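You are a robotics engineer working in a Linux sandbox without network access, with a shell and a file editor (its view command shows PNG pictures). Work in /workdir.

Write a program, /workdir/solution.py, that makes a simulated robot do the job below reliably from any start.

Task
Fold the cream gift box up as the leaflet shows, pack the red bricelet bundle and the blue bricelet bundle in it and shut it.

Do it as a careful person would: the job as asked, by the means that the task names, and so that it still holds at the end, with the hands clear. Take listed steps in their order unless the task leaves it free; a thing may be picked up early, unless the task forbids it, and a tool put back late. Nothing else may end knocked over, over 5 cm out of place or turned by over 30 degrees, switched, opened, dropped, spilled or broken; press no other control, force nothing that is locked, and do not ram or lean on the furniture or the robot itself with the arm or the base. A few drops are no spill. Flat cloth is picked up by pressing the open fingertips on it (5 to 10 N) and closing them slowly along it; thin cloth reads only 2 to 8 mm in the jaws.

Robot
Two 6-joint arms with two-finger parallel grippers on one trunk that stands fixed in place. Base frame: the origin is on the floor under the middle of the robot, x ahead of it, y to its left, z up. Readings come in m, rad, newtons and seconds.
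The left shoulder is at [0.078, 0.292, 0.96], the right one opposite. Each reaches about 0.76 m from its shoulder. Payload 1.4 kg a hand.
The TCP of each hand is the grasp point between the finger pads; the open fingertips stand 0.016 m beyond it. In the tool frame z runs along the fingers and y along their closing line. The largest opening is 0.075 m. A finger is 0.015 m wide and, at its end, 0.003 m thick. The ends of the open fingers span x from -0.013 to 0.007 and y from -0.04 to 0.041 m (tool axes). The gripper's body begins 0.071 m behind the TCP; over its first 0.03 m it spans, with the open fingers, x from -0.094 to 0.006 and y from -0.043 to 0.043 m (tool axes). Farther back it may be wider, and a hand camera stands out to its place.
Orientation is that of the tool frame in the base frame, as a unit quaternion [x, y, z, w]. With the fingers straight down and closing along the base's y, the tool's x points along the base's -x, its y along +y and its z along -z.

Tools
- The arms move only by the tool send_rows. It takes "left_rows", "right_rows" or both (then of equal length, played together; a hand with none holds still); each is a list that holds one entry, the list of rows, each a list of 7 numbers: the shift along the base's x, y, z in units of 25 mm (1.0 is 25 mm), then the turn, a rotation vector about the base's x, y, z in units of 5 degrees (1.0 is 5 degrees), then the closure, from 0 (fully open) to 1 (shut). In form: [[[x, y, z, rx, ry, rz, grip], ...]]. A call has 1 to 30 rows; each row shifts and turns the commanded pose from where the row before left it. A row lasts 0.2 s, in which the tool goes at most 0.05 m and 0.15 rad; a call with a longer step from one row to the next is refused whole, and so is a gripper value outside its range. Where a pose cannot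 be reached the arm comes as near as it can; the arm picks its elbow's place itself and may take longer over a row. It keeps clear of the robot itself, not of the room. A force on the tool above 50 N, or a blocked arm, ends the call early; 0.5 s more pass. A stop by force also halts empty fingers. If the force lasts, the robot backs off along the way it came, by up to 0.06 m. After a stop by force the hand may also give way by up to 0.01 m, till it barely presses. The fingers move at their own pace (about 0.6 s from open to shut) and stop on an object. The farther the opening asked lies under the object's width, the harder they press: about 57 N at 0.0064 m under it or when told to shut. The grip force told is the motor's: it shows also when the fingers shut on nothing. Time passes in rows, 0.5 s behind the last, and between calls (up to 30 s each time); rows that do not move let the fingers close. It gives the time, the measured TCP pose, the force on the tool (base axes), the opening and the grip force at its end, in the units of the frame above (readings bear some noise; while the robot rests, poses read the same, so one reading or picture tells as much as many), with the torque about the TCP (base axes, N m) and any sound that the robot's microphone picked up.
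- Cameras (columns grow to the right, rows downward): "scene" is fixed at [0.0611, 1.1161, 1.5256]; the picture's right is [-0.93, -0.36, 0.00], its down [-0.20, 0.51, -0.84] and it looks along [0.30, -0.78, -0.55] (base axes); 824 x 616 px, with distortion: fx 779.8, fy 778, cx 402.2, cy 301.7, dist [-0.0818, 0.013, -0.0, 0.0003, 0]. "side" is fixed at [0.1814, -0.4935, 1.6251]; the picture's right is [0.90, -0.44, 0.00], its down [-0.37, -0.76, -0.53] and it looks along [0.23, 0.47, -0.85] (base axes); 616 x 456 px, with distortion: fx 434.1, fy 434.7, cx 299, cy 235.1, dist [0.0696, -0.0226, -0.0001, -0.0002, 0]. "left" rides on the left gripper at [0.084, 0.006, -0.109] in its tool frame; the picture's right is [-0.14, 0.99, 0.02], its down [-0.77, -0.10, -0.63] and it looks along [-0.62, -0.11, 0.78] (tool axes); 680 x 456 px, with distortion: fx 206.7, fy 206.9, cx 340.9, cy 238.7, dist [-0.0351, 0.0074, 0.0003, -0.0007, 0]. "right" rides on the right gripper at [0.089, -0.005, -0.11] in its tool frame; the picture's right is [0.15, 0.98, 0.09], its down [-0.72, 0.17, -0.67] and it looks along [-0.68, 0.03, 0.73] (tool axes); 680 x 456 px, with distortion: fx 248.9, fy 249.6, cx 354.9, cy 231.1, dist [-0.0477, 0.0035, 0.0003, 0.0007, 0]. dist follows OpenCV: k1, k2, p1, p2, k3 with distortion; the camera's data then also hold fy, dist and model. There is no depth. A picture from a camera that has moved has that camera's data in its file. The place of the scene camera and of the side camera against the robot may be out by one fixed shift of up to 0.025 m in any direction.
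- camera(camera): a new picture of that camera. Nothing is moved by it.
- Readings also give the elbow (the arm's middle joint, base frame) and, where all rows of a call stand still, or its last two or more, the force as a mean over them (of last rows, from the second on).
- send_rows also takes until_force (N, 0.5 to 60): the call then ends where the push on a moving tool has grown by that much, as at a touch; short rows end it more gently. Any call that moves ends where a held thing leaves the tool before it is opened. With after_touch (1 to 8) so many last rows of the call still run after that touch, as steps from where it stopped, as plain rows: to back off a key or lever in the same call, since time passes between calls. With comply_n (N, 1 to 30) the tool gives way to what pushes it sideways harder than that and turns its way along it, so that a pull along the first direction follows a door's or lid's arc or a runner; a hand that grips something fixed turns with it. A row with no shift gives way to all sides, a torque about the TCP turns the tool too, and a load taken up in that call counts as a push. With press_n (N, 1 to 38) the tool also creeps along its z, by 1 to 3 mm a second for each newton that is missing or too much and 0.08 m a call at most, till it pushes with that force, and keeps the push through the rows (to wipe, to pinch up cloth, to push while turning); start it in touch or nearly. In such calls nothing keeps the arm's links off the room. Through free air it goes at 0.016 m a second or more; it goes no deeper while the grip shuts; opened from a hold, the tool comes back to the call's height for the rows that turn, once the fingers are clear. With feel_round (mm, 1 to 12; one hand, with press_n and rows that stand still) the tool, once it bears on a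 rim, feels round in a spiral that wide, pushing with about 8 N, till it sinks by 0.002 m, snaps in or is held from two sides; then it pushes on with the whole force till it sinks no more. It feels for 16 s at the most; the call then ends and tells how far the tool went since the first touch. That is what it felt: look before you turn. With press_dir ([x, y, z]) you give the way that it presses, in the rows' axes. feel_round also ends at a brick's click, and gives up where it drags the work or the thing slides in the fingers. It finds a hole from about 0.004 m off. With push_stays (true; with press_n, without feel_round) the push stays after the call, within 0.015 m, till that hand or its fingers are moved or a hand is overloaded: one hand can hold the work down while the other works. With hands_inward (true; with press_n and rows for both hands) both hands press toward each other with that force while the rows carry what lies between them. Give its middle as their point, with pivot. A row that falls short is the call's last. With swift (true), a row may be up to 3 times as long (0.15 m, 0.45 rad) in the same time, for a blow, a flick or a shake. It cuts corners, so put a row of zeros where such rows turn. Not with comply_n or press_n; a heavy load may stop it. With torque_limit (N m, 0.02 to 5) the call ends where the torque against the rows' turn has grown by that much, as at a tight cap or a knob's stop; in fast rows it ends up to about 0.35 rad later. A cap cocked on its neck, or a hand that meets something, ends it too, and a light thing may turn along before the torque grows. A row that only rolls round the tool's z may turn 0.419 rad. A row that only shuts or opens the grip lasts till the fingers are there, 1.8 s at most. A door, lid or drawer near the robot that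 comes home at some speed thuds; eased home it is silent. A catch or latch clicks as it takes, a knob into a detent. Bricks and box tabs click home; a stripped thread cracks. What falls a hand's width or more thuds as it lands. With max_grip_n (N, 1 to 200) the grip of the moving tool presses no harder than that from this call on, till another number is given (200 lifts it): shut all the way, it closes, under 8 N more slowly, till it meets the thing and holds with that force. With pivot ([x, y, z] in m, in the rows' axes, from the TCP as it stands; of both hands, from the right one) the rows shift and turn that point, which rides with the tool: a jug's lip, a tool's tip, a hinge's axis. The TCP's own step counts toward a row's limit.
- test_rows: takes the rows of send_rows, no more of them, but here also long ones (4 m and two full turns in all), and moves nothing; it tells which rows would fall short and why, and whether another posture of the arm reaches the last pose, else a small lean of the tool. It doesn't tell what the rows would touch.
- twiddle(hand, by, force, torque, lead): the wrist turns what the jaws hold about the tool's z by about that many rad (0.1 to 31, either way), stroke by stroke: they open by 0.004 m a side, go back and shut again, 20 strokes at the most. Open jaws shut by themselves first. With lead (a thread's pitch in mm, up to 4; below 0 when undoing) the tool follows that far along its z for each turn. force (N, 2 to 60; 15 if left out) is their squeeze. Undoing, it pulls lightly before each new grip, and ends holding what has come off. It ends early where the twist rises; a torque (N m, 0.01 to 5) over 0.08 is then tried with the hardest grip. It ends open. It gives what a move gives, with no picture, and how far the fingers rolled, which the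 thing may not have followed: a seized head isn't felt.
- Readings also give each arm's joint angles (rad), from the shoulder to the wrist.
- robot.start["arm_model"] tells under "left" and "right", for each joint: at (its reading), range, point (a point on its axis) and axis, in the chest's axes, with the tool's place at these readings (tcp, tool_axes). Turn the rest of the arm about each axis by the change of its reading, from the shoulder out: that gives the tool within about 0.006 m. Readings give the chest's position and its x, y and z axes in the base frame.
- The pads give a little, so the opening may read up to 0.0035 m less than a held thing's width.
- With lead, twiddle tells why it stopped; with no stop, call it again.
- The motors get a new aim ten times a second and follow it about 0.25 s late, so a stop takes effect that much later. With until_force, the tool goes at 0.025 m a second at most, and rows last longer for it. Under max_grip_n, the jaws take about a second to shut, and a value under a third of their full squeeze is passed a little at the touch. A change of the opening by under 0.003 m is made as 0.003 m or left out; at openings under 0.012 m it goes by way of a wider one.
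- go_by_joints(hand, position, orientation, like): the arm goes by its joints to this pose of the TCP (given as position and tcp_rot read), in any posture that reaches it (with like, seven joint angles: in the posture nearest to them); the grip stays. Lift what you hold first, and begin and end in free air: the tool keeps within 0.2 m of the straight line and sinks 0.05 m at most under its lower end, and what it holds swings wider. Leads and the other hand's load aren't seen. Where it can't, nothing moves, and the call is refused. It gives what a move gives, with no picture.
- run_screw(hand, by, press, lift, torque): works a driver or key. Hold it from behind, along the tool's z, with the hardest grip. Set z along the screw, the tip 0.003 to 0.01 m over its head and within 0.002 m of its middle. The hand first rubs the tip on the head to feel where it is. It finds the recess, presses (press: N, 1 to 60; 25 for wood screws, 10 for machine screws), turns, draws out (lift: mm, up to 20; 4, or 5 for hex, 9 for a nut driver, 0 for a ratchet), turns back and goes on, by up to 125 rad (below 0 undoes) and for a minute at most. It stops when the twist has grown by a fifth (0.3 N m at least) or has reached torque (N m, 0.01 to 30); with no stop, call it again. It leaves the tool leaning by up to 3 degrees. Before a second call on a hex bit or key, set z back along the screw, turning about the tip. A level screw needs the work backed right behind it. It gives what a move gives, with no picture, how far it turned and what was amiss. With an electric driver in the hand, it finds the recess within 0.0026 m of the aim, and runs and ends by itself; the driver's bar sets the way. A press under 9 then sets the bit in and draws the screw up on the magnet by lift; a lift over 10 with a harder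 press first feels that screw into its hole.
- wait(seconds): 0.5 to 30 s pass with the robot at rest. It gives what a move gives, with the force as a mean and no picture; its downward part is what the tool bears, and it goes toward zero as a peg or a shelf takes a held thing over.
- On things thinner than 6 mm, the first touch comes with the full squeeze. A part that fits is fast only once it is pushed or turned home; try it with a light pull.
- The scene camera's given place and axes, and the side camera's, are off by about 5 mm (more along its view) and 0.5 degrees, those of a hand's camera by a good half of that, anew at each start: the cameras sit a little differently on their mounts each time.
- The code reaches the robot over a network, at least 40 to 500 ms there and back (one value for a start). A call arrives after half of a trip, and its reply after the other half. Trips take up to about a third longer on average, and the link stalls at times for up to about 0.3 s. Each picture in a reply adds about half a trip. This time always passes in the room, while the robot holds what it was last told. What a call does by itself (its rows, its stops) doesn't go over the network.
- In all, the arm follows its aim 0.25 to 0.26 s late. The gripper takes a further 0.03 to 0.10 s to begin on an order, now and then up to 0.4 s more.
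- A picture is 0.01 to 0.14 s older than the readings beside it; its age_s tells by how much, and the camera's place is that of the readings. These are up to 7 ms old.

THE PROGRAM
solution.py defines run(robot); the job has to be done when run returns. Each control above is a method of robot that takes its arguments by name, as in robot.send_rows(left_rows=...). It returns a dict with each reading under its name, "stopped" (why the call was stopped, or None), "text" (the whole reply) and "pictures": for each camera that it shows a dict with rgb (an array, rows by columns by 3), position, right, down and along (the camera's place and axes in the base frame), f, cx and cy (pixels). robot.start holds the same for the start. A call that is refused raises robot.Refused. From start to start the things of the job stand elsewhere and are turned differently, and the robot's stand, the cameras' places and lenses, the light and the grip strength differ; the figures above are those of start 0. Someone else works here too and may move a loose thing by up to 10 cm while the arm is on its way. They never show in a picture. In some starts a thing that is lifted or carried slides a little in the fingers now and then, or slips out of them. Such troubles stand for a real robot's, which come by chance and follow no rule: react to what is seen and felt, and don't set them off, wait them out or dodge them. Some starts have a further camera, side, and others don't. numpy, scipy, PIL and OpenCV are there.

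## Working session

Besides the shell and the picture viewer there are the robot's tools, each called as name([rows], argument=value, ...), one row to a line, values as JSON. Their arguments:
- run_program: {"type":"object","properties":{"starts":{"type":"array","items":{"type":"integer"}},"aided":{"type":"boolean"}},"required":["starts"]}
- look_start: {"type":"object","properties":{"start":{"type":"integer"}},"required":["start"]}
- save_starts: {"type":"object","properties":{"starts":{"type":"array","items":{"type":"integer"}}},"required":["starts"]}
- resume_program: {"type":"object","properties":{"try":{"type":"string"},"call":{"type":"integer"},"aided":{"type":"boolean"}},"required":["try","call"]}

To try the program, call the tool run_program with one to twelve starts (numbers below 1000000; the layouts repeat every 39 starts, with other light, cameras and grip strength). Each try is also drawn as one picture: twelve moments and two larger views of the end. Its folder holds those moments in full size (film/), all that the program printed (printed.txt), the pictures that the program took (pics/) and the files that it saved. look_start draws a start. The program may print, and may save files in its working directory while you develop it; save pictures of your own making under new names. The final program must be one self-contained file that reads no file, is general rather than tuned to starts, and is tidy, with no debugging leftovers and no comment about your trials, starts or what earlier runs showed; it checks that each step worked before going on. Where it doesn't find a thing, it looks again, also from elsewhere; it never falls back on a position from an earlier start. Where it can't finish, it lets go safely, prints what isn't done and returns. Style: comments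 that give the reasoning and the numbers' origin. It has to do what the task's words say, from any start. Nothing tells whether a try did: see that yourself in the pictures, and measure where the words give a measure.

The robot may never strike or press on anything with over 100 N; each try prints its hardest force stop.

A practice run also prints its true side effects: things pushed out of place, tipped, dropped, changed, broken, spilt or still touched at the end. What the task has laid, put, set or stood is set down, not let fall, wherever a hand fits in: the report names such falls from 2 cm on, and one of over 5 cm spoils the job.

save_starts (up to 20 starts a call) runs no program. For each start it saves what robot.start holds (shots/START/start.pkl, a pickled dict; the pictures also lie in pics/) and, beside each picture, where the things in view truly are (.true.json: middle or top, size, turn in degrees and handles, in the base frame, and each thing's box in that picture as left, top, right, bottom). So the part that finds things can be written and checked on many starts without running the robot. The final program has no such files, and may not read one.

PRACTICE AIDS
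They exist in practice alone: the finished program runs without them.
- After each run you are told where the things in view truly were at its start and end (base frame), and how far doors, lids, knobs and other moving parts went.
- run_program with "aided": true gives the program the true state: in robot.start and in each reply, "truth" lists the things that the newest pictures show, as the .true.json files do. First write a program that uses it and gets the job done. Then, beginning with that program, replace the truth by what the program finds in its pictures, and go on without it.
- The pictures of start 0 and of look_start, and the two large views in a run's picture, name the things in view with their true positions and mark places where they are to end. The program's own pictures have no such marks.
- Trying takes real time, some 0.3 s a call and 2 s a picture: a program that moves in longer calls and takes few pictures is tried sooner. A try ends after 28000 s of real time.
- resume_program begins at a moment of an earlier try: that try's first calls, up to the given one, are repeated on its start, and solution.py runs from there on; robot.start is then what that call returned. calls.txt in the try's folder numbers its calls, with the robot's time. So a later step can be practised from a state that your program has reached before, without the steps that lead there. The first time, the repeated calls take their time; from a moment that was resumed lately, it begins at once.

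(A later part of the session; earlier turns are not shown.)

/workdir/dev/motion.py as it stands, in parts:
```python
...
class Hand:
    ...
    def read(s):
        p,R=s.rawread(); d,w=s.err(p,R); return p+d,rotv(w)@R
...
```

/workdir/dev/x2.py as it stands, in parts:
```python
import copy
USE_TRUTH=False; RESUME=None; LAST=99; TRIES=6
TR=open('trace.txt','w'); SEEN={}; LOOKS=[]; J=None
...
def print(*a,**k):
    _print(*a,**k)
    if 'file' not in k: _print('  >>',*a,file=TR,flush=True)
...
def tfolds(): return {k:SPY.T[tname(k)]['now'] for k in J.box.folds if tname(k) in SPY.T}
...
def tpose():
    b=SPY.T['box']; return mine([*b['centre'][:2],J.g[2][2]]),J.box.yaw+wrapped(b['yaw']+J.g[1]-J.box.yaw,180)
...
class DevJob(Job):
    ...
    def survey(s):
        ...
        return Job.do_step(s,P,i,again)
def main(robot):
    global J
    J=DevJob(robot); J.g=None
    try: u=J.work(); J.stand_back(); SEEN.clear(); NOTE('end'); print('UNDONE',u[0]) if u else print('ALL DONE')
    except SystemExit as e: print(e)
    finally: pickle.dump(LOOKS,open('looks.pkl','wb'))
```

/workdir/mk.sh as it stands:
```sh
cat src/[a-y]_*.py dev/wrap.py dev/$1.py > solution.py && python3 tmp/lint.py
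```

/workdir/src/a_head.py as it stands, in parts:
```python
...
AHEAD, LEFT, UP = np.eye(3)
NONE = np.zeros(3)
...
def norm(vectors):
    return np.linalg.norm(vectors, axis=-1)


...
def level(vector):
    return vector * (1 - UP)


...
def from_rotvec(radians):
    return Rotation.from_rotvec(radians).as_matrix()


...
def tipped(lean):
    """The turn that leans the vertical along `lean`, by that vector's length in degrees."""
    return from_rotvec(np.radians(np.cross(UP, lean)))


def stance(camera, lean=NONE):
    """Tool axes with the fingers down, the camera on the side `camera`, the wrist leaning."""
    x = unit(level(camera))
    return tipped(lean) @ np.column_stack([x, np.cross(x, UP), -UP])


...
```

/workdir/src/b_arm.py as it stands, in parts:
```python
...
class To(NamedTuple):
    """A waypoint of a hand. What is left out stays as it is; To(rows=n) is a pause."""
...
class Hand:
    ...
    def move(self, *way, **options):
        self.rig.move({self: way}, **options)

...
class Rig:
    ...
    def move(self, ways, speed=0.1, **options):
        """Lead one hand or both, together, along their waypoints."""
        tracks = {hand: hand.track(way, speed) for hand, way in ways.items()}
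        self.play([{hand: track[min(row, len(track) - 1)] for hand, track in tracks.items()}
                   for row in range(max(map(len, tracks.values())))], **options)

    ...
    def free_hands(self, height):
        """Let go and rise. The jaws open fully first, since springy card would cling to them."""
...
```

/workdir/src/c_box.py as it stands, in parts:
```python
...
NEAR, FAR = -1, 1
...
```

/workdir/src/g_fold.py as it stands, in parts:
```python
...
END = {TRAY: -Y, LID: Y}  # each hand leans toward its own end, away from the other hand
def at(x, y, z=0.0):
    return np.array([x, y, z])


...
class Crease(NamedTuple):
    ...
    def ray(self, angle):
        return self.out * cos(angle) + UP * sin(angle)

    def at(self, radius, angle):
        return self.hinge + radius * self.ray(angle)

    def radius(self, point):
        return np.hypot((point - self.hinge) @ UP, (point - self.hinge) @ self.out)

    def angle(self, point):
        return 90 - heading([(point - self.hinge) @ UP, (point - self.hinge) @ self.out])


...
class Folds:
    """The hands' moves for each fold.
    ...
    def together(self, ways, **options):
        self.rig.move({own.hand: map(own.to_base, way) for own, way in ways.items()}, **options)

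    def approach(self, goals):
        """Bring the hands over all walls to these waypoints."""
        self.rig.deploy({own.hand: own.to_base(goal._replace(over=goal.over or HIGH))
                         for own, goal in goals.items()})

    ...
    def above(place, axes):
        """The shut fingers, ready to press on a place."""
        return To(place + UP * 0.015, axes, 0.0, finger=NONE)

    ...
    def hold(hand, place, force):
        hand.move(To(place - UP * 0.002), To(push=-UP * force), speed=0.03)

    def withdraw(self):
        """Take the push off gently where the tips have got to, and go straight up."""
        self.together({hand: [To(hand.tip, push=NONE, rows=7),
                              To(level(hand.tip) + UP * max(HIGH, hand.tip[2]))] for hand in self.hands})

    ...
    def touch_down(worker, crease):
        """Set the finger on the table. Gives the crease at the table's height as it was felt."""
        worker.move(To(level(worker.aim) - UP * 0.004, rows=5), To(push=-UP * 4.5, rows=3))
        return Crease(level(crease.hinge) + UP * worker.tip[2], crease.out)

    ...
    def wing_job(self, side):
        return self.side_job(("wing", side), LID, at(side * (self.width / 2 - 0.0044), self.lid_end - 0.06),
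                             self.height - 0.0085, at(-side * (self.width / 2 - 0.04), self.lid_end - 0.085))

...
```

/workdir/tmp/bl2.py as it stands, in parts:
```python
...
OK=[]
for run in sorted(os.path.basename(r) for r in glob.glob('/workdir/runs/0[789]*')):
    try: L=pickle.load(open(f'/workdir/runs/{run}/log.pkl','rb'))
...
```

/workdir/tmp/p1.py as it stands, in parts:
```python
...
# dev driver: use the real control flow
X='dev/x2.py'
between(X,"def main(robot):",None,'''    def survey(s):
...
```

run_program(starts=[5,6,8,14,20,27,29,34], aided=true)

```text
start 5: the program ran to its end; ended at 1826 s after 745 calls; force stops 0; side effects: bricelet bundle was let fall 2 cm into its place; picture: runs/094_start5/film.png
truly, at the start (base frame, m): cream gift box middle [0.382, 0.088, 0.747], turned 16.0 degrees; bricelet bundle middle [0.535, -0.159, 0.758], turned 73.0 degrees; cream gift box inside top [0.382, 0.089, 0.748], turned 16.0 degrees; bricelet bundle middle [0.261, 0.503, 0.758], turned -125.0 degrees; cream gift box lid middle [0.322, 0.298, 0.747], turned to 0.0 degrees (shut 90.0, open 0.0); cream gift box left lid wing middle [0.225, 0.274, 0.747], turned to 0.0 degrees (shut 90.0, open 0.0); cream gift box back wall middle [0.352, 0.195, 0.747], turned to -0.0 degrees (shut 90.0, open 0.0); cream gift box left back ear middle [0.245, 0.164, 0.747], turned to 0.0 degrees (shut 90.0, open 0.0); cream gift box lid flap middle [0.294, 0.396, 0.747], turned to 0.0 degrees (shut 90.0, open 0.0); cream gift box right lid wing middle [0.418, 0.329, 0.747], turned to 0.0 degrees (shut 90.0, open 0.0); cream gift box right back ear middle [0.458, 0.225, 0.747], turned to 0.0 degrees (shut 90.0, open 0.0); cream gift box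 left side middle [0.276, 0.057, 0.747], turned to -0.0 degrees (shut 90.0, open 0.0); cream gift box right side middle [0.489, 0.118, 0.747], turned to -0.0 degrees (shut 90.0, open 0.0); cream gift box inner wall middle [0.429, -0.078, 0.747], turned to -0.0 degrees (shut 90.0, open 0.0); cream gift box left front ear middle [0.306, -0.05, 0.747], turned to -0.0 degrees (shut 90.0, open 0.0); leaflet middle [0.65, 0.218, 0.878], turned -62.0 degrees
truly, at the end (base frame, m): cream gift box wall top middle [0.388, -0.137, 0.801], turned to 81.0 degrees (shut 90.0, open 0.0); cream gift box front wall middle [0.388, -0.141, 0.774], turned to 89.5 degrees (shut 90.0, open 0.0); cream gift box inner wall middle [0.388, -0.133, 0.775], turned to 98.1 degrees (shut 90.0, open 0.0); cream gift box lid flap middle [0.388, -0.129, 0.772], turned to 85.3 degrees (shut 90.0, open 0.0); cream gift box left side middle [0.301, -0.059, 0.774], turned to 91.4 degrees (shut 90.0, open 0.0); cream gift box left lid wing middle [0.306, -0.055, 0.776], turned to 95.8 degrees (shut 90.0, open 0.0); cream gift box lid middle [0.384, -0.048, 0.797], turned to 94.5 degrees (shut 90.0, open 0.0); leaflet middle [0.65, 0.218, 0.878], turned -62.0 degrees; cream gift box back wall middle [0.38, 0.031, 0.774], turned to 87.8 degrees (shut 90.0, open 0.0); cream gift box right lid wing middle [0.46, -0.047, 0.776], turned to 99.7 degrees (shut 90.0, open 0.0); cream gift box right side middle [0.468, -0.051, 0.774], turned to 90.3 degrees (shut 90.0, open 0.0)
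truly, parts that move: cream gift box lid turns from 90 (shut) to 0 (open) degrees: 0 at the start, -1.7 to 94.5 on the way, 94.5 at the end; cream gift box left lid wing turns from 90 (shut) to 0 (open) degrees: 0 at the start, 0 to 172 on the way, 95.8 at the end; cream gift box back wall turns from 90 (shut) to 0 (open) degrees: -0 at the start, -6.7 to 90.5 on the way, 87.8 at the end; cream gift box left back ear turns from 90 (shut) to 0 (open) degrees: 0 at the start, -76.8 to 162.3 on the way, 89.5 at the end; cream gift box lid flap turns from 90 (shut) to 0 (open) degrees: 0 at the start, -46.8 to 104.7 on the way, 85.3 at the end; cream gift box right lid wing turns from 90 (shut) to 0 (open) degrees: 0 at the start, 0 to 172 on the way, 99.7 at the end; cream gift box right back ear turns from 90 (shut) to 0 (open) degrees: 0 at the start, -76.3 to 154.6 on the way, 89.5 at the end; cream gift box left side turns from 90 (shut) to 0 (open) degrees: -0 at the start, -0 to 160.6 on the way, 91.4 at the end
the far side wall up: stopped in row 22 (left hand): the arm was blocked; the commanded pose is now the measured one
the far side wall up: stopped in row 22 (left hand): the arm was blocked; the commanded pose is now the measured one
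the far side wall up: stopped in row 22 (left hand): the arm was blocked (hand on something outside); the commanded pose is now the measured one
   HEARD 447 click, click
the lid shut: not yet as it should be
ALL DONE

start 6: the program ran to its end; ended at 708 s after 338 calls; force stops 0; side effects: none; picture: runs/094_start6/film.png
truly, at the start (base frame, m): cream gift box middle [0.428, 0.039, 0.744], turned 150.0 degrees; bricelet bundle middle [0.291, 0.386, 0.755], turned 156.0 degrees; cream gift box inside top [0.427, 0.037, 0.745], turned 150.0 degrees; bricelet bundle middle [0.586, -0.176, 0.755], turned 22.0 degrees; cream gift box right front ear middle [0.395, 0.191, 0.744], turned to -0.0 degrees (shut 90.0, open 0.0); cream gift box right side middle [0.337, 0.092, 0.744], turned to 0.0 degrees (shut 90.0, open 0.0); cream gift box front wall middle [0.486, 0.137, 0.744], turned to -0.0 degrees (shut 90.0, open 0.0); cream gift box wall top middle [0.499, 0.161, 0.744], turned to -0.0 degrees (shut 90.0, open 0.0); cream gift box inner wall middle [0.513, 0.184, 0.744], turned to 0.0 degrees (shut 90.0, open 0.0); cream gift box lid flap middle [0.264, -0.243, 0.744], turned to 0.0 degrees (shut 90.0, open 0.0); cream gift box left lid wing middle [0.397, -0.204, 0.744], turned to 0.0 degrees (shut 90.0, open 0.0); cream gift box right back ear middle [0.28, -0.006, 0.744], turned to 0.0 degrees (shut 90.0, open 0.0); cream gift box lid middle [0.317, -0.153, 0.744], turned to 0.0 degrees (shut 90.0, open 0.0); cream gift box back wall middle [0.371, -0.06, 0.744], turned to -0.0 degrees (shut 90.0, open 0.0); cream gift box left front ear middle [0.577, 0.085, 0.744], turned to -0.0 degrees (shut 90.0, open 0.0); cream gift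 box left side middle [0.519, -0.014, 0.744], turned to 0.0 degrees (shut 90.0, open 0.0)
truly, at the end (base frame, m): cream gift box middle [0.39, 0.236, 0.744], turned 176.0 degrees; bricelet bundle middle [0.29, 0.52, 0.755], turned -164.0 degrees; cream gift box inside top [0.389, 0.235, 0.745], turned 176.0 degrees; bricelet bundle middle [0.558, -0.37, 0.755], turned 31.0 degrees; cream gift box right side middle [0.309, 0.242, 0.768], turned to 92.1 degrees (shut 90.0, open 0.0); cream gift box right back ear middle [0.284, 0.138, 0.769], turned to -42.5 degrees (shut 90.0, open 0.0); cream gift box back wall middle [0.382, 0.123, 0.744], turned to -0.0 degrees (shut 90.0, open 0.0); cream gift box left side middle [0.495, 0.229, 0.744], turned to 0.1 degrees (shut 90.0, open 0.0); cream gift box left front ear middle [0.503, 0.344, 0.744], turned to 0.0 degrees (shut 90.0, open 0.0); cream gift box right front ear middle [0.297, 0.351, 0.769], turned to -42.4 degrees (shut 90.0, open 0.0); cream gift box front wall middle [0.397, 0.35, 0.744], turned to 0.0 degrees (shut 90.0, open 0.0); cream gift box left back ear middle [0.487, 0.116, 0.744], turned to 0.0 degrees (shut 90.0, open 0.0); cream gift box right lid wing middle [0.279, 0.018, 0.744], turned to 0.1 degrees (shut 90.0, open 0.0); cream gift box lid middle [0.374, 0.015, 0.744], turned to -0.0 degrees (shut 90.0, open 0.0); cream gift box wall top middle [0.399, 0.377, 0.744], turned to -0.0 degrees (shut 90.0, open 0.0); cream gift box inner wall middle [0.401, 0.404, 0.744], turned to -0.0 degrees (shut 90.0, open 0.0)
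truly, parts that move: cream gift box right front ear turns from 90 (shut) to 0 (open) degrees: -0 at the start, -78.7 to -0 on the way, -42.4 at the end; cream gift box right side turns from 90 (shut) to 0 (open) degrees: 0 at the start, 0 to 160.9 on the way, 92.1 at the end; cream gift box front wall turns from 90 (shut) to 0 (open) degrees: -0 at the start, -0 to 0.1 on the way, 0 at the end; cream gift box wall top turns from 90 (shut) to 0 (open) degrees: -0 at the start, -0 to -0 on the way, -0 at the end; cream gift box inner wall turns from 90 (shut) to 0 (open) degrees: 0 at the start, 0 to 0 on the way, -0 at the end; cream gift box lid flap turns from 90 (shut) to 0 (open) degrees: 0 at the start, 0 to 0.1 on the way, 0.1 at the end; cream gift box left lid wing turns from 90 (shut) to 0 (open) degrees: 0 at the start, 0 to 0.1 on the way, 0.1 at the end; cream gift box right back ear turns from 90 (shut) to 0 (open) degrees: 0 at the start, -78.8 to 0 on the way, -42.5 at the end
the near side wall up: the blue bundle could not be taken
the near side wall up: the blue bundle could not be taken
the far side wall up: stopped in row 22 (right hand): the arm was blocked (hand on something outside); the commanded pose is now the measured one
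the far side wall up: stopped in row 21 (right hand): the arm was blocked (hand on something outside); the commanded pose is now the measured one
the far side wall up: stopped in row 22 (right hand): the arm was blocked (hand on something outside); the commanded pose is now the measured one
the far side wall up: stopped in row 22 (right hand): the arm was blocked (hand on something outside); the commanded pose is now the measured one
the far side wall up: stopped in row 22 (right hand): the arm was blocked (hand on something outside); the commanded pose is now the measured one
the far side wall up: stopped in row 22 (right hand): the arm was blocked (hand on something outside); the commanded pose is now the measured one
STOP at 1

start 8: the program ran to its end; ended at 1275 s after 630 calls; force stops 0; side effects: none; picture: runs/094_start8/film.png
truly, at the start (base frame, m): cream gift box middle [0.372, -0.035, 0.751], turned -13.0 degrees; bricelet bundle middle [0.263, -0.371, 0.762], turned -84.0 degrees; cream gift box inside top [0.373, -0.034, 0.752], turned -13.0 degrees; bricelet bundle middle [0.394, 0.368, 0.762], turned 19.0 degrees; cream gift box front wall middle [0.347, -0.141, 0.751], turned to -0.0 degrees (shut 90.0, open 0.0); cream gift box wall top middle [0.341, -0.167, 0.751], turned to -0.0 degrees (shut 90.0, open 0.0); cream gift box left front ear middle [0.244, -0.12, 0.751], turned to -0.0 degrees (shut 90.0, open 0.0); cream gift box inner wall middle [0.335, -0.192, 0.751], turned to -0.0 degrees (shut 90.0, open 0.0); cream gift box left side middle [0.27, -0.011, 0.751], turned to 0.0 degrees (shut 90.0, open 0.0); cream gift box left back ear middle [0.295, 0.094, 0.751], turned to 0.0 degrees (shut 90.0, open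 0.0); cream gift box right front ear middle [0.449, -0.169, 0.751], turned to -0.0 degrees (shut 90.0, open 0.0); cream gift box right side middle [0.475, -0.06, 0.751], turned to 0.0 degrees (shut 90.0, open 0.0); cream gift box left lid wing middle [0.329, 0.196, 0.751], turned to 0.0 degrees (shut 90.0, open 0.0); cream gift box back wall middle [0.398, 0.07, 0.751], turned to -0.0 degrees (shut 90.0, open 0.0); cream gift box lid middle [0.422, 0.171, 0.751], turned to 0.0 degrees (shut 90.0, open 0.0); cream gift box right back ear middle [0.5, 0.045, 0.751], turned to 0.0 degrees (shut 90.0, open 0.0)
truly, at the end (base frame, m): cream gift box wall top middle [0.395, -0.087, 0.796], turned to 90.0 degrees (shut 90.0, open 0.0); cream gift box front wall middle [0.395, -0.09, 0.774], turned to 89.4 degrees (shut 90.0, open 0.0); cream gift box back wall middle [0.398, 0.083, 0.774], turned to 87.3 degrees (shut 90.0, open 0.0); cream gift box inner wall middle [0.395, -0.083, 0.774], turned to 89.1 degrees (shut 90.0, open 0.0); cream gift box lid flap middle [0.395, -0.079, 0.777], turned to 86.5 degrees (shut 90.0, open 0.0)
truly, parts that move: cream gift box front wall turns from 90 (shut) to 0 (open) degrees: -0 at the start, -0 to 90.9 on the way, 89.4 at the end; cream gift box wall top turns from 90 (shut) to 0 (open) degrees: -0 at the start, -0 to 98.6 on the way, 90 at the end; cream gift box left front ear turns from 90 (shut) to 0 (open) degrees: -0 at the start, -78.1 to 164.8 on the way, 89.6 at the end; cream gift box inner wall turns from 90 (shut) to 0 (open) degrees: -0 at the start, -0 to 112.3 on the way, 89.1 at the end; cream gift box left side turns from 90 (shut) to 0 (open) degrees: 0 at the start, 0 to 160.5 on the way, 90.4 at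 the end; cream gift box left back ear turns from 90 (shut) to 0 (open) degrees: 0 at the start, -77.8 to 165.8 on the way, 89.4 at the end; cream gift box right front ear turns from 90 (shut) to 0 (open) degrees: -0 at the start, -77.5 to 165 on the way, 89.6 at the end; cream gift box right side turns from 90 (shut) to 0 (open) degrees: 0 at the start, 0 to 160.4 on the way, 90.5 at the end
the inner wall's tabs home: not yet as it should be
   HEARD 341 click, click
ALL DONE

start 14: the program ran to its end; ended at 1192 s after 556 calls; force stops 0; side effects: none; picture: runs/094_start14/film.png
truly, at the start (base frame, m): cream gift box middle [0.478, 0.112, 0.739], turned 14.0 degrees; bricelet bundle middle [0.663, -0.253, 0.75], turned 64.0 degrees; cream gift box inside top [0.478, 0.114, 0.74], turned 14.0 degrees; bricelet bundle middle [0.36, 0.529, 0.75], turned -3.0 degrees; cream gift box lid flap middle [0.397, 0.437, 0.739], turned to 0.0 degrees (shut 90.0, open 0.0); cream gift box left lid wing middle [0.324, 0.312, 0.739], turned to 0.0 degrees (shut 90.0, open 0.0); cream gift box lid middle [0.423, 0.333, 0.739], turned to 0.0 degrees (shut 90.0, open 0.0); cream gift box right lid wing middle [0.521, 0.361, 0.739], turned to 0.0 degrees (shut 90.0, open 0.0); cream gift box left back ear middle [0.342, 0.198, 0.739], turned to 0.0 degrees (shut 90.0, open 0.0)
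truly, at the end (base frame, m): cream gift box middle [0.407, -0.192, 0.739], turned 3.0 degrees; bricelet bundle middle [0.663, -0.253, 0.75], turned 64.0 degrees; cream gift box inside top [0.407, -0.19, 0.74], turned 3.0 degrees; bricelet bundle middle [0.36, 0.529, 0.75], turned -3.0 degrees; cream gift box lid middle [0.395, 0.036, 0.739], turned to -1.1 degrees (shut 90.0, open 0.0); cream gift box lid flap middle [0.39, 0.134, 0.756], turned to 53.4 degrees (shut 90.0, open 0.0); cream gift box right back ear middle [0.46, -0.103, 0.765], turned to 92.4 degrees (shut 90.0, open 0.0); cream gift box left lid wing middle [0.293, 0.033, 0.739], turned to 0.2 degrees (shut 90.0, open 0.0); cream gift box right lid wing middle [0.496, 0.045, 0.739], turned to 0.1 degrees (shut 90.0, open 0.0); cream gift box back wall middle [0.401, -0.075, 0.739], turned to 0.9 degrees (shut 90.0, open 0.0); cream gift box left back ear middle [0.346, -0.109, 0.765], turned to 92.8 degrees (shut 90.0, open 0.0); cream gift box right side middle [0.493, -0.187, 0.765], turned to 90.3 degrees (shut 90.0, open 0.0); cream gift box left side middle [0.322, -0.197, 0.765], turned to 90.2 degrees (shut 90.0, open 0.0); cream gift box wall top middle [0.412, -0.279, 0.791], turned to 80.4 degrees (shut 90.0, open 0.0); cream gift box inner wall middle [0.412, -0.276, 0.766], turned to 98.6 degrees (shut 90.0, open 0.0); cream gift box right front ear middle [0.467, -0.276, 0.765], turned to 89.6 degrees (shut 90.0, open 0.0)
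truly, parts that move: cream gift box lid flap turns from 90 (shut) to 0 (open) degrees: 0 at the start, -47.5 to 96.6 on the way, 53.4 at the end; cream gift box left lid wing turns from 90 (shut) to 0 (open) degrees: 0 at the start, 0 to 13.4 on the way, 0.2 at the end; cream gift box lid turns from 90 (shut) to 0 (open) degrees: 0 at the start, -1.7 to 7.6 on the way, -1.1 at the end; cream gift box right lid wing turns from 90 (shut) to 0 (open) degrees: 0 at the start, 0 to 0.1 on the way, 0.1 at the end; cream gift box left back ear turns from 90 (shut) to 0 (open) degrees: 0 at the start, -75.4 to 165 on the way, 92.8 at the end; cream gift box back wall turns from 90 (shut) to 0 (open) degrees: -0 at the start, -1.1 to 82.3 on the way, 0.9 at the end; cream gift box right back ear turns from 90 (shut) to 0 (open) degrees: 0 at the start, -74.5 to 164.5 on the way, 92.4 at the end; cream gift box left side turns from 90 (shut) to 0 (open) degrees: 0 at the start, 0 to 160 on the way, 90.2 at the end
the near side wall up: the finger has lost the panel's edge
the far side wall up: the finger has lost the panel's edge
the far side wall up: the finger has lost the panel's edge
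   HEARD 362 click, click
the lid's near wing in: the finger has lost the panel's edge
the lid's near wing in: the finger has lost the panel's edge
the lid's near wing in: the finger has lost the panel's edge
the lid's near wing in: the finger has lost the panel's edge
the lid's near wing in: the finger has lost the panel's edge
the lid's near wing in: the finger has lost the panel's edge
STOP at 10

start 20: the program ran to its end; ended at 423 s after 200 calls; force stops 0; side effects: none; picture: runs/094_start20/film.png
truly, at the start (base frame, m): cream gift box middle [0.368, 0.206, 0.736], turned -157.0 degrees; bricelet bundle middle [0.484, 0.497, 0.747], turned 114.0 degrees; cream gift box inside top [0.369, 0.204, 0.738], turned -157.0 degrees; bricelet bundle middle [0.614, -0.13, 0.747], turned 59.0 degrees; cream gift box inner wall middle [0.306, 0.353, 0.736], turned to 0.0 degrees (shut 90.0, open 0.0); cream gift box wall top middle [0.316, 0.329, 0.736], turned to -0.0 degrees (shut 90.0, open 0.0); cream gift box front wall middle [0.326, 0.306, 0.736], turned to -0.0 degrees (shut 90.0, open 0.0); cream gift box right front ear middle [0.234, 0.269, 0.736], turned to -0.0 degrees (shut 90.0, open 0.0); cream gift box lid flap middle [0.49, -0.081, 0.736], turned to 0.0 degrees (shut 90.0, open 0.0); cream gift box right lid wing middle [0.37, -0.028, 0.736], turned to 0.0 degrees (shut 90.0, open 0.0); cream gift box left front ear middle [0.416, 0.346, 0.736], turned to -0.0 degrees (shut 90.0, open 0.0)
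truly, at the end (base frame, m): cream gift box middle [0.368, 0.206, 0.736], turned -157.0 degrees; bricelet bundle middle [0.484, 0.497, 0.747], turned 114.0 degrees; cream gift box inside top [0.369, 0.204, 0.738], turned -157.0 degrees; bricelet bundle middle [0.614, -0.13, 0.747], turned 59.0 degrees; cream gift box inner wall middle [0.306, 0.353, 0.736], turned to 0.0 degrees (shut 90.0, open 0.0); cream gift box wall top middle [0.316, 0.329, 0.736], turned to -0.0 degrees (shut 90.0, open 0.0); cream gift box front wall middle [0.326, 0.306, 0.736], turned to -0.0 degrees (shut 90.0, open 0.0); cream gift box left front ear middle [0.416, 0.346, 0.736], turned to -0.0 degrees (shut 90.0, open 0.0); cream gift box right front ear middle [0.234, 0.269, 0.736], turned to -0.0 degrees (shut 90.0, open 0.0); cream gift box left side middle [0.459, 0.244, 0.736], turned to 0.0 degrees (shut 90.0, open 0.0); cream gift box right side middle [0.277, 0.167, 0.736], turned to 0.0 degrees (shut 90.0, open 0.0); cream gift box back wall middle [0.411, 0.105, 0.736], turned to -0.0 degrees (shut 90.0, open 0.0); cream gift box left back ear middle [0.502, 0.144, 0.736], turned to 0.0 degrees (shut 90.0, open 0.0); cream gift box right back ear middle [0.32, 0.067, 0.736], turned to 0.0 degrees (shut 90.0, open 0.0); leaflet middle [0.704, 0.29, 0.867], turned -72.0 degrees
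truly, parts that move: cream gift box inner wall turns from 90 (shut) to 0 (open) degrees: 0 at the start, 0 to 0 on the way, 0 at the end; cream gift box wall top turns from 90 (shut) to 0 (open) degrees: -0 at the start, -0 to -0 on the way, -0 at the end; cream gift box front wall turns from 90 (shut) to 0 (open) degrees: -0 at the start, -0 to -0 on the way, -0 at the end; cream gift box right front ear turns from 90 (shut) to 0 (open) degrees: -0 at the start, -0 to -0 on the way, -0 at the end; cream gift box lid flap turns from 90 (shut) to 0 (open) degrees: 0 at the start, 0 to 0 on the way, 0 at the end; cream gift box right lid wing turns from 90 (shut) to 0 (open) degrees: 0 at the start, 0 to 0 on the way, 0 at the end; cream gift box left front ear turns from 90 (shut) to 0 (open) degrees: -0 at the start, -0 to -0 on the way, -0 at the end; cream gift box left side turns from 90 (shut) to 0 (open) degrees: 0 at the start, 0 to 0 on the way, 0 at the end
the survey: too few pictures show the blank at one place
the survey: too few pictures show the blank at one place
the survey: too few pictures show the blank at one place
UNDONE all of the job, as the blank and the bundles were not found

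start 27: the program ran to its end; ended at 1473 s after 716 calls; force stops 0; side effects: none; picture: runs/094_start27/film.png
truly, at the start (base frame, m): cream gift box middle [0.369, 0.127, 0.751], turned -6.0 degrees; bricelet bundle middle [0.362, 0.552, 0.762], turned 13.0 degrees; cream gift box inside top [0.369, 0.128, 0.752], turned -6.0 degrees; bricelet bundle middle [0.408, -0.265, 0.762], turned 31.0 degrees; cream gift box left back ear middle [0.273, 0.251, 0.751], turned to 0.0 degrees (shut 90.0, open 0.0); cream gift box back wall middle [0.38, 0.241, 0.751], turned to -0.0 degrees (shut 90.0, open 0.0); cream gift box left lid wing middle [0.295, 0.362, 0.751], turned to 0.0 degrees (shut 90.0, open 0.0); cream gift box lid middle [0.391, 0.349, 0.751], turned to 0.0 degrees (shut 90.0, open 0.0); cream gift box left side middle [0.262, 0.137, 0.751], turned to -0.0 degrees (shut 90.0, open 0.0); cream gift box right back ear middle [0.487, 0.229, 0.751], turned to 0.0 degrees (shut 90.0, open 0.0); cream gift box right lid wing middle [0.488, 0.343, 0.751], turned to 0.0 degrees (shut 90.0, open 0.0); cream gift box lid flap middle [0.402, 0.453, 0.751], turned to 0.0 degrees (shut 90.0, open 0.0); cream gift box right side middle [0.476, 0.116, 0.751], turned to -0.0 degrees (shut 90.0, open 0.0); cream gift box left front ear middle [0.25, 0.024, 0.751], turned to -0.0 degrees (shut 90.0, open 0.0); cream gift box front wall middle [0.357, 0.013, 0.751], turned to -0.0 degrees (shut 90.0, open 0.0); cream gift box wall top middle [0.354, -0.017, 0.751], turned to -0.0 degrees (shut 90.0, open 0.0)
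truly, at the end (base frame, m): cream gift box middle [0.411, -0.038, 0.751], turned 2.0 degrees; cream gift box wall top middle [0.414, -0.122, 0.804], turned to 82.5 degrees (shut 90.0, open 0.0); cream gift box front wall middle [0.414, -0.126, 0.777], turned to 89.5 degrees (shut 90.0, open 0.0); cream gift box inner wall middle [0.413, -0.119, 0.778], turned to 96.6 degrees (shut 90.0, open 0.0); cream gift box lid flap middle [0.413, -0.114, 0.778], turned to 87.1 degrees (shut 90.0, open 0.0); cream gift box left side middle [0.33, -0.04, 0.777], turned to 89.4 degrees (shut 90.0, open 0.0); cream gift box left lid wing middle [0.338, -0.036, 0.781], turned to 98.1 degrees (shut 90.0, open 0.0); cream gift box left back ear middle [0.357, 0.046, 0.778], turned to 89.7 degrees (shut 90.0, open 0.0); cream gift box back wall middle [0.409, 0.051, 0.777], turned to 88.4 degrees (shut 90.0, open 0.0); cream gift box lid middle [0.411, -0.031, 0.802], turned to 92.9 degrees (shut 90.0, open 0.0)
truly, parts that move: cream gift box left back ear turns from 90 (shut) to 0 (open) degrees: 0 at the start, -76 to 165.3 on the way, 89.7 at the end; cream gift box back wall turns from 90 (shut) to 0 (open) degrees: -0 at the start, -2.2 to 90.5 on the way, 88.4 at the end; cream gift box left lid wing turns from 90 (shut) to 0 (open) degrees: 0 at the start, 0 to 172 on the way, 98.1 at the end; cream gift box lid turns from 90 (shut) to 0 (open) degrees: 0 at the start, -2 to 92.9 on the way, 92.9 at the end; cream gift box left side turns from 90 (shut) to 0 (open) degrees: -0 at the start, -0 to 160.3 on the way, 89.4 at the end; cream gift box right back ear turns from 90 (shut) to 0 (open) degrees: 0 at the start, -75.1 to 162.7 on the way, 89.5 at the end; cream gift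 box right lid wing turns from 90 (shut) to 0 (open) degrees: 0 at the start, 0 to 172 on the way, 98.6 at the end; cream gift box lid flap turns from 90 (shut) to 0 (open) degrees: 0 at the start, -47.8 to 107.5 on the way, 87.1 at the end
   HEARD 450 click, click
ALL DONE

start 29: the program ran to its end; ended at 1326 s after 652 calls; force stops 0; side effects: none; picture: runs/094_start29/film.png
truly, at the start (base frame, m): cream gift box middle [0.512, -0.146, 0.743], turned 0.0 degrees; bricelet bundle middle [0.467, -0.45, 0.753], turned -73.0 degrees; cream gift box inside top [0.512, -0.145, 0.744], turned 0.0 degrees; bricelet bundle middle [0.42, 0.341, 0.753], turned -32.0 degrees; cream gift box left front ear middle [0.403, -0.264, 0.743], turned to -0.0 degrees (shut 90.0, open 0.0); cream gift box left side middle [0.402, -0.147, 0.743], turned to -0.0 degrees (shut 90.0, open 0.0); cream gift box front wall middle [0.513, -0.264, 0.743], turned to -0.0 degrees (shut 90.0, open 0.0); cream gift box left back ear middle [0.402, -0.03, 0.743], turned to 0.0 degrees (shut 90.0, open 0.0); cream gift box wall top middle [0.513, -0.294, 0.743], turned to -0.0 degrees (shut 90.0, open 0.0); cream gift box inner wall middle [0.513, -0.324, 0.743], turned to -0.0 degrees (shut 90.0, open 0.0); cream gift box back wall middle [0.512, -0.029, 0.743], turned to -0.0 degrees (shut 90.0, open 0.0); cream gift box right front ear middle [0.623, -0.263, 0.743], turned to -0.0 degrees (shut 90.0, open 0.0); cream gift box right side middle [0.623, -0.146, 0.743], turned to -0.0 degrees (shut 90.0, open 0.0); cream gift box left lid wing middle [0.412, 0.087, 0.743], turned to 0.0 degrees (shut 90.0, open 0.0); cream gift box lid flap middle [0.511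, 0.191, 0.743], turned to 0.0 degrees (shut 90.0, open 0.0); cream gift box right back ear middle [0.622, -0.029, 0.743], turned to 0.0 degrees (shut 90.0, open 0.0)
truly, at the end (base frame, m): cream gift box wall top middle [0.439, -0.087, 0.796], turned to 80.8 degrees (shut 90.0, open 0.0); cream gift box front wall middle [0.439, -0.09, 0.769], turned to 89.5 degrees (shut 90.0, open 0.0); cream gift box back wall middle [0.436, 0.093, 0.769], turned to 87.8 degrees (shut 90.0, open 0.0)
truly, parts that move: cream gift box left front ear turns from 90 (shut) to 0 (open) degrees: -0 at the start, -76.7 to 164.8 on the way, 89.6 at the end; cream gift box left side turns from 90 (shut) to 0 (open) degrees: -0 at the start, -0 to 160.5 on the way, 90.1 at the end; cream gift box front wall turns from 90 (shut) to 0 (open) degrees: -0 at the start, -0 to 90.6 on the way, 89.5 at the end; cream gift box left back ear turns from 90 (shut) to 0 (open) degrees: 0 at the start, -76.6 to 164.8 on the way, 89.5 at the end; cream gift box wall top turns from 90 (shut) to 0 (open) degrees: -0 at the start, -0.1 to 98.3 on the way, 80.8 at the end; cream gift box inner wall turns from 90 (shut) to 0 (open) degrees: -0 at the start, -0.2 to 110.4 on the way, 98.4 at the end; cream gift box back wall turns from 90 (shut) to 0 (open) degrees: -0 at the start, -3.5 to 90.5 on the way, 87.8 at the end; cream gift box right front ear turns from 90 (shut) to 0 (open) degrees: -0 at the start, -76.2 to 164.7 on the way, 89.6 at the end
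   HEARD 355 click, click
the lid's flap in: not yet as it should be
ALL DONE

start 34: the program ran to its end; ended at 1810 s after 886 calls; force stops 1, the hardest at 50 N; side effects: none; picture: runs/094_start34/film.png
truly, at the start (base frame, m): cream gift box middle [0.477, -0.126, 0.735], turned -25.0 degrees; bricelet bundle middle [0.599, -0.475, 0.746], turned -37.0 degrees; cream gift box inside top [0.478, -0.125, 0.736], turned -25.0 degrees; bricelet bundle middle [0.543, 0.279, 0.746], turned -138.0 degrees; cream gift box inner wall middle [0.412, -0.266, 0.735], turned to 0.0 degrees (shut 90.0, open 0.0); cream gift box wall top middle [0.423, -0.243, 0.735], turned to 0.0 degrees (shut 90.0, open 0.0); cream gift box left lid wing middle [0.483, 0.096, 0.735], turned to 0.0 degrees (shut 90.0, open 0.0); cream gift box front wall middle [0.434, -0.22, 0.735], turned to -0.0 degrees (shut 90.0, open 0.0); cream gift box lid flap middle [0.601, 0.141, 0.735], turned to 0.0 degrees (shut 90.0, open 0.0)
truly, at the end (base frame, m): cream gift box middle [0.453, -0.003, 0.735], turned -6.0 degrees; cream gift box wall top middle [0.444, -0.08, 0.78], turned to 82.9 degrees (shut 90.0, open 0.0); cream gift box front wall middle [0.444, -0.083, 0.757], turned to 89.4 degrees (shut 90.0, open 0.0); cream gift box inner wall middle [0.445, -0.076, 0.758], turned to 96.2 degrees (shut 90.0, open 0.0); cream gift box back wall middle [0.462, 0.079, 0.757], turned to 87.3 degrees (shut 90.0, open 0.0)
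truly, parts that move: cream gift box inner wall turns from 90 (shut) to 0 (open) degrees: 0 at the start, -11.3 to 114.1 on the way, 96.2 at the end; cream gift box wall top turns from 90 (shut) to 0 (open) degrees: 0 at the start, 0 to 117.6 on the way, 82.9 at the end; cream gift box left lid wing turns from 90 (shut) to 0 (open) degrees: 0 at the start, 0 to 172 on the way, 98.9 at the end; cream gift box front wall turns from 90 (shut) to 0 (open) degrees: -0 at the start, -0 to 90.9 on the way, 89.4 at the end; cream gift box lid flap turns from 90 (shut) to 0 (open) degrees: 0 at the start, -46.5 to 111.3 on the way, 86 at the end; cream gift box left front ear turns from 90 (shut) to 0 (open) degrees: -0 at the start, -78.9 to 165.3 on the way, 89.6 at the end; cream gift box right front ear turns from 90 (shut) to 0 (open) degrees: -0 at the start, -78.3 to 164 on the way, 89.6 at the end; cream gift box left side turns from 90 (shut) to 0 (open) degrees: 0 at the start, 0 to 161.1 on the way, 90.3 at the end
the inner wall's tabs home: stopped in row 5 (right hand): the force on the tool passed its limit at 50 N (the readings are from after the stop); the commanded pose is now the measured one
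the inner wall's tabs home: not yet as it should be
   HEARD 440 click, click
ALL DONE
```

```bash
cd /workdir; python3 tmp/sum.py 094 | sed 's/; the commanded pose is now the measured one//g'
```

```text
094_start14 172,181,52 171,181 10,1,3 1,0,-1 [0#69] s130 !!LOST nW0 nFE0 nBE-5 s29 s43 nW88/92 nFE-40/-40 nBE-35/-40 [1#154] . . s101 !!LOST fW2 nW92 fFE0 fBE0 s36 s81 !!LOST fW38/39 nW94 fFE-5 fBE-5 fW92/92 nW94 fFE-35/-39 fBE-45/-39 [2#258] . [3#273] . [4#288] . [5#303] . [6#318] front48/51 rim57/52 [7#345] fixresume slip14 click slip22 . [8#374] back9/8 lid-3 flap20/18 [9#392] flap50/54 [10#410] s133 !!LOST nG0 s135 !!LOST nG0 s134 !!LOST nG0 s134 !!LOST nG0 s133 !!LOST nG0 . fixresume s137 !!LOST !!>> STOP at 10 
094_start20 !!too few pictures show the blank at one place !!too few pictures show the blank at one place !!too few pictures show the blank at one place !!>> UNDONE all of the job, as the blank and the bundles were not found 
094_start27 162,176,53 162,176 1,-2,-1 -1,0,0 [0#69] grip48.4 . . . s28 s47 nW94/93 nFE-45/-41 nBE-40/-41 [1#159] . s32 s43 fW94/92 nW94 fFE-35/-39 fBE-40/-39 [2#222] . . . . . . . . . . . . [3#358] . [4#373] . [5#388] . [6#403] front50/51 rim57/53 [7#433] fixresume click . [8#464] back3/7 lid3/-2 flap16/18 [9#482] flap52/56 [10#501] s30 s46 nG104/99 [11#550] . . s29 s43 fG106/99 nG100 [12#620] grip48.4 packed0,1 . [13#644] grip48.4 packed0,4 . [14#666] back90 lid96 flap90 !!>> ALL DONE 
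094_start29 165,180,54 166,182 3,1,-1 0,3,1 [0#69] grip48.8 . . . s36 s43 nW94/91 nFE-40/-40 nBE-40/-40 [1#157] grip48.5 . . . s27 s42 fW90/93 nW92 fFE-40/-40 fBE-40/-40 [2#247] . [3#261] . [4#275] . . [5#299] . [6#313] front48/50 rim54/52 [7#339] slip14 click slip22 . [8#364] back6/9 lid3 flap18/17 [9#381] flap34/57 !!NY flap36 . [10#422] . s27 s63 nG100 [11#492] . s28 s43 fG106/98 nG100 [12#549] . grip48.5 packed-4,-1 . [13#582] grip48.5 packed1,5 . [14#605] back90 lid96 flap70 !!>> ALL DONE 
094_start34 153,161,45 152,162 1,-1,0 2,-2,1 [0#69] grip48.7 . . . s30 s42 nW96/93 nFE-40/-43 nBE-40/-43 [1#160] . . s27 s43 fW90/93 nW96 fFE-45/-42 fBE-45/-42 [2#237] . [3#252] . [4#267] . . [5#293] . [6#308] front24/52 rim42/18 [7#346] !!stopped in row 5 (right hand): the force on the tool passed its limit at 50 N (the readings are from after the stop) . slip14 slip22 slip28 slip33 . !!NY . fixresume slip14 click slip22 . [8#452] back6/9 lid3 flap16/19 [9#470] flap48/53 [10#488] grip48.4 . . . s30 s48 nG106 d2,-5,1 [11#590] . . s28 s45 fG102/100 nG102 [12#667] . . . . . . grip48.7 packed-2,5 . [13#755] d1,-5,-0 d0,-5,-1 d0,-7,-1 d0,-5,0 d1,-6,0 grip48.4 packed1,2 . [14#833] back90 lid93 flap90 !!>> ALL DONE 
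094_start5 168,172,54 168,170 4,1,0 4,-3,-1 [0#69] grip48.4 . . . s27 s45 nW94/93 nFE-40/-42 nBE-40/-42 [1#162] grip48.4 . . . grip49.2 . fixresume fixresume !!stopped in row 22 (left hand): the arm was blocked fW2 nW94 fFE0 fBE0 fixresume fixresume !!stopped in row 22 (left hand): the arm was blocked fW2 nW94 fFE0 fBE0 fixresume fixresume !!stopped in row 22 (left hand): the arm was blocked (hand on something outside) fW2 nW94 fFE0 fBE0 s30 s42 fW96 nW94 fFE-50 fBE-45 [2#335] . [3#350] . [4#365] . . [5#391] . [6#406] front48/48 rim54/52 [7#432] slip14 click slip22 . [8#457] back9/6 lid-6 flap20/19 [9#475] flap58/54 [10#493] s29 s48 nG102/100 [11#543] . s43 s46 fG110/100 nG98 [12#608] . grip52.2 packed1,0 . [13#641] grip48.3 packed-5,-10 . [14#666] back90 lid82 flap90 !!NY back90 lid82 flap90 back90 lid94 flap90 !!>> ALL DONE 
094_start6 162,178,49 162,179 3,1,0 -1,-2,-1 [0#69] !!the blue bundle could not be taken nW2 nFE5 nBE0 !!the blue bundle could not be taken nW0 nFE0 nBE0 grip48.3 . . s28 s44 nW94/93 nFE-40/-42 nBE-40/-42 [1#202] grip48.9 . . . fixresume fixresume !!stopped in row 22 (right hand): the arm was blocked (hand on something outside) fW2 nW92 fFE0 fBE0 fixresume fixresume !!stopped in row 21 (right hand): the arm was blocked (hand on something outside) fW0 nW86 fFE0 fBE0 fixresume fixresume !!stopped in row 22 (right hand): the arm was blocked (hand on something outside) fW2 nW86 fFE0 fBE0 fixresume fixresume !!stopped in row 22 (right hand): the arm was blocked (hand on something outside) fW0 nW86 fFE0 fBE0 fixresume fixresume !!stopped in row 22 (right hand): the arm was blocked (hand on something outside) fW2 nW92 fFE0 fBE0 fixresume fixresume !!stopped in row 22 (right hand): the arm was blocked (hand on something outside) !!>> STOP at 1 
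094_start8 165,171,46 166,172 1,-3,-1 0,1,0 [0#69] . s27 s44 nW96/92 nFE-45/-42 nBE-45/-42 [1#131] grip48.5 . . s30 s43 fW94/93 nW96 fFE-40/-42 fBE-45/-42 [2#212] . [3#226] . [4#240] . [5#254] . [6#268] front48/51 rim60/53 [7#297] fixresume slip14 slip22 slip28 slip33 . !!NY . click . [8#363] back3/8 lid6 flap14/17 [9#380] flap58/55 [10#398] s29 s47 nG98/100 [11#453] grip48.3 . . s29 s44 fG106/100 nG110 [12#538] grip48.5 packed-2,-2 . [13#560] grip48.5 packed4,3 . [14#581] back90 lid96 flap60 !!>> ALL DONE 
```

```bash
cd /workdir && sed -n '/== 1 /,$p' runs/094_start6/trace.txt | sed -n '7,14p' | cut -c1-150; n=$(grep -m1 "fix resume" runs/094_start6/trace.txt | cut -d' ' -f1 | tr -d '#'); python3 tmp/lv2.py 094_start6 $((n-2)) $((n+6)) | cut -c1-190; cd tmp; sed "s#runs/0\[789\]\*#runs/094*#" bl2.py > bl3.py; python3 bl3.py | grep "start[56]"
```

```text
#221 look q0.35 420,40,-19 |  | d1,-2,-1
#232 look q0.36 406,209,-9 |  | d1,0,0
#243 look q0.36 398,229,-6 |  | d2,1,-0
#246 fix resume |  | d1,0,-0 | 143,-14,13 -52,20,3
#247 fix resume |  | d1,0,-0 | 135,-11,0 -54,22,-2
  >> the far side wall up: stopped in row 22 (right hand): the arm was blocked (hand on something outside); the commanded pose is now the measured one
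#251 fix step 2.35 |  | d-2,0,-0 | 136,-12,120 -62,26,104
#252 fix step 17.6 |  | d-2,0,-0 | 134,-29,120 -62,26,105
#244 t471 box 0,0,0 |l 83,-15,20 141,-15,12 w58 F-2,0,1 |r 3,191,143 w0 F-5,8,-2 | rfe=-42 rs=92 rbe=-42 
#245 t475 box 0,0,0 |l 83,-15,20 141,-15,12 w58 F1,0,2 |r -51,22,14 w0 F1,-1,2 |  
#246 t480 box -1,-1,0 |l 84,-14,21 141,-14,13 w58 F-2,0,0 |r -53,20,3 w0 F-3,7,5 |  stopped in row 16 (right hand): the arm was blocked; the commanded pose is now the measured one
#247 t485 box -1,-1,0 |l 76,-12,10 134,-11,0 w58 F-1,0,0 |r -55,22,-2 w0 F-2,5,5 |  stopped in row 22 (right hand): the arm was blocked; the commanded pose is now the measured one
#248 t491 box -2,-2,0 |l 80,-11,15 138,-10,6 w58 F1,0,0 |r -55,22,-1 w0 F-3,8,4 |  stopped in row 22 (right hand): the arm was blocked (hand on something outside); the commanded pose is now 
#249 t492 box -2,-2,0 |l 80,-11,15 138,-11,6 w58 F1,0,0 |r -53,19,3 w0 F-4,9,4 |  
#250 t494 box -2,-2,0 |l 62,-11,15 136,-11,3 w75 F8,-1,-2 |r -53,19,3 w0 F-4,8,4 |  
#251 t497 box -4,-1,0 |l 64,-13,131 138,-13,120 w75 F9,0,0 |r -60,26,104 w0 F5,-4,-2 |  
#252 t498 box -4,-1,0 |l 62,-30,130 136,-29,120 w75 F0,0,-1 |r -60,26,105 w0 F3,-2,-1 |  
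094_start5 225 l 16 16 dev [ 0 23 12 30 20 -8] cmd step [ 0 23 10 32 20 -8] J [0.92 1.32 1.38 0.41 1.44 1.19] F [-2.  4.  2.] dt 4.8 moved [ 1. -5. -3.]
094_start5 243 l 16 16 dev [ 0 25  9 31 20 -7] cmd step [ 0 23 10 32 20 -8] J [0.92 1.33 1.37 0.42 1.44 1.19] F [-1.  2.  1.] dt 4.8 moved [ 3. -8. -2.]
094_start5 261 l 16 16 dev [ 1 25  9 32 20 -6] cmd step [ 0 23 10 33 20 -8] J [0.92 1.34 1.35 0.43 1.44 1.19] F [-1.  2.  2.] dt 4.7 moved [-1. -6. -5.]
094_start6 246 r 16 16 dev [ 0 25  9 37 18 -8] cmd step [ 0 23 10 37 17 -8] J [0.92 1.2  1.63 0.25 1.46 1.27] F [1. 1. 2.] dt 4.4 moved [ -2.   2. -11.]
094_start6 263 r 16 16 dev [ 1 26  9 38 18 -7] cmd step [ 0 23 10 37 17 -8] J [0.92 1.2  1.64 0.25 1.46 1.27] F [-1. -1.  2.] dt 4.3 moved [ -5.  -1. -17.]
094_start6 280 r 16 16 dev [ 1 26  9 37 18 -7] cmd step [ 0 23 10 37 17 -8] J [0.92 1.2  1.64 0.24 1.46 1.27] F [2. 0. 1.] dt 4.3 moved [ -4.   0. -15.]
094_start6 297 r 17 17 dev [ 2 25  9 39 19 -7] cmd step [ 0 23 10 38 17 -8] J [0.93 1.19 1.65 0.24 1.46 1.27] F [1. 1. 2.] dt 4.5 moved [ -5.  -1. -15.]
094_start6 314 r 16 16 dev [ 1 26 10 37 19 -7] cmd step [ 0 23 10 37 17 -8] J [0.93 1.19 1.66 0.24 1.46 1.27] F [1. 1. 4.] dt 4.4 moved [ -5.  -0. -18.]
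094_start6 331 r 16 16 dev [ 1 25 11 37 18 -7] cmd step [ 0 23 10 37 17 -8] J [0.94 1.18 1.66 0.23 1.46 1.27] F [-1. -2.  2.] dt 4.3 moved [ -4.  -0. -15.]
```

```bash
cd /workdir && python3 - <<'E'
s=open('dev/x2.py').read()
s=s[:s.index('def main')].replace("USE_TRUTH=False; RESUME=None","USE_TRUTH=True; RESUME='094_start14'")
s+='''def main(robot):
    global J
    J=DevJob(robot); J.g=None; J.survey(); F=Folds(J); b=J.box; job=F.wing_job(NEAR); worker,holder=J.hands[job.role],J.hands[1-job.role]; H=job.height
    w=lambda:tfolds()[job.name]; held=-UP*25; holding=False; out=job.crease.out; side=END[job.role]
    def AX(lean,yaw,u): return from_rotvec(np.radians(yaw)*np.cross(side,out))@tipped(out*u)@stance(side,side*lean)
    V=[[(24,0,8)],[(14,6,8),(36,6,8),(36,-8,8)],[(24,8,8),(42,8,8),(42,-8,8)],[(14,0,8),(36,0,8),(36,-8,8)],[(24,0,8),(24,0,-16)],[(24,-15,8)],[(24,0,22)],[(5,4,8),(30,4,8),(30,-8,8)],[(36,0,8),(14,0,8)],[(42,0,8)],[(8,0,8)]]
    for v in V*2:
        try:
            if not holding: b.centre,b.yaw=tpose()
            F.approach({worker:To(job.crease.at(H+.011,0)+UP*.012,AX(*v[0]),H+.01,finger=out,over=.03 if holding else None)})
            if not holding: F.approach({holder:F.above(job.held,job.holding)}); F.hold(holder,job.held,25); holding=True
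            c=F.touch_down(worker,job.crease); toward=level(holder.aim-worker.tip); aside=toward/-(toward@out)+out; A=[]
            lost=lambda:not .55<c.radius(worker.tip)/H<1.2 or c.angle(worker.tip)>60
            def go(p,lift,rows=2,axes=None,lead=5):
                a=c.angle(worker.tip)
                F.together({worker:[To(c.at(H-.002,a+lead),axes,rows=rows,push=c.ray(a+90)*lift+(aside-c.ray(a))*p)],holder:[To(push=held-(aside-out)*(p-4),rows=rows)]}); A.append(f'{w():.0f}')
            F.together({worker:[To(c.at(H-.002,0),push=(aside-out)*3-UP*4.5,rows=8),To(push=(aside-out)*12-UP*4,rows=12)],holder:[To(rows=8),To(push=held-(aside-out)*8,rows=12)]})
            lift=-1.
            while not lost() and w()<4.5 and lift<8: go(12,lift); lift+=.8
            A.append(f'({c.angle(worker.tip):.0f})')
            for x in v[1:]:
                if not lost(): A.append('r'); go(12,lift-1.3,9,AX(*x),2)
            if not lost(): A.append('p'); go(7,lift-1.3,5,lead=2)
            while not lost() and w()<11.5 and lift<11: go(7,lift); lift+=.7
            print(v,*A,'LOST' if lost() else f'HELD {c.angle(worker.tip):.0f}',f'lift {lift:.1f}',file=TR,flush=True)
            if lost(): F.together({worker:[To(c.at(H+.011,0)+UP*.04,push=NONE,rows=8)],holder:[To(push=held,rows=2)]})
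            else: F.together({worker:[To(worker.tip,push=NONE,rows=8),To(worker.tip+out*.015)],holder:[To(push=held,rows=8)]})
            if w()>.7: print('rest',w(),file=TR); worker.move(To(c.at(H-.012,0)+UP*.01,AX(24,0,8),over=.035),To(c.at(H-.012,0),push=-UP*12),To(rows=10),To(c.at(H-.012,0)+UP*.01,push=NONE)); print('rest',w(),file=TR)
            if norm(tpose()[0]-b.centre)>.004: F.withdraw(); holding=False
        except Setback as e: print(v,str(e)[-90:],file=TR); J.rig.free_hands(.87); holding=False
'''
open('dev/x5.py','w').write(s)
E
sh mk.sh x5 | grep -v attr
```

```text
(no output)
```

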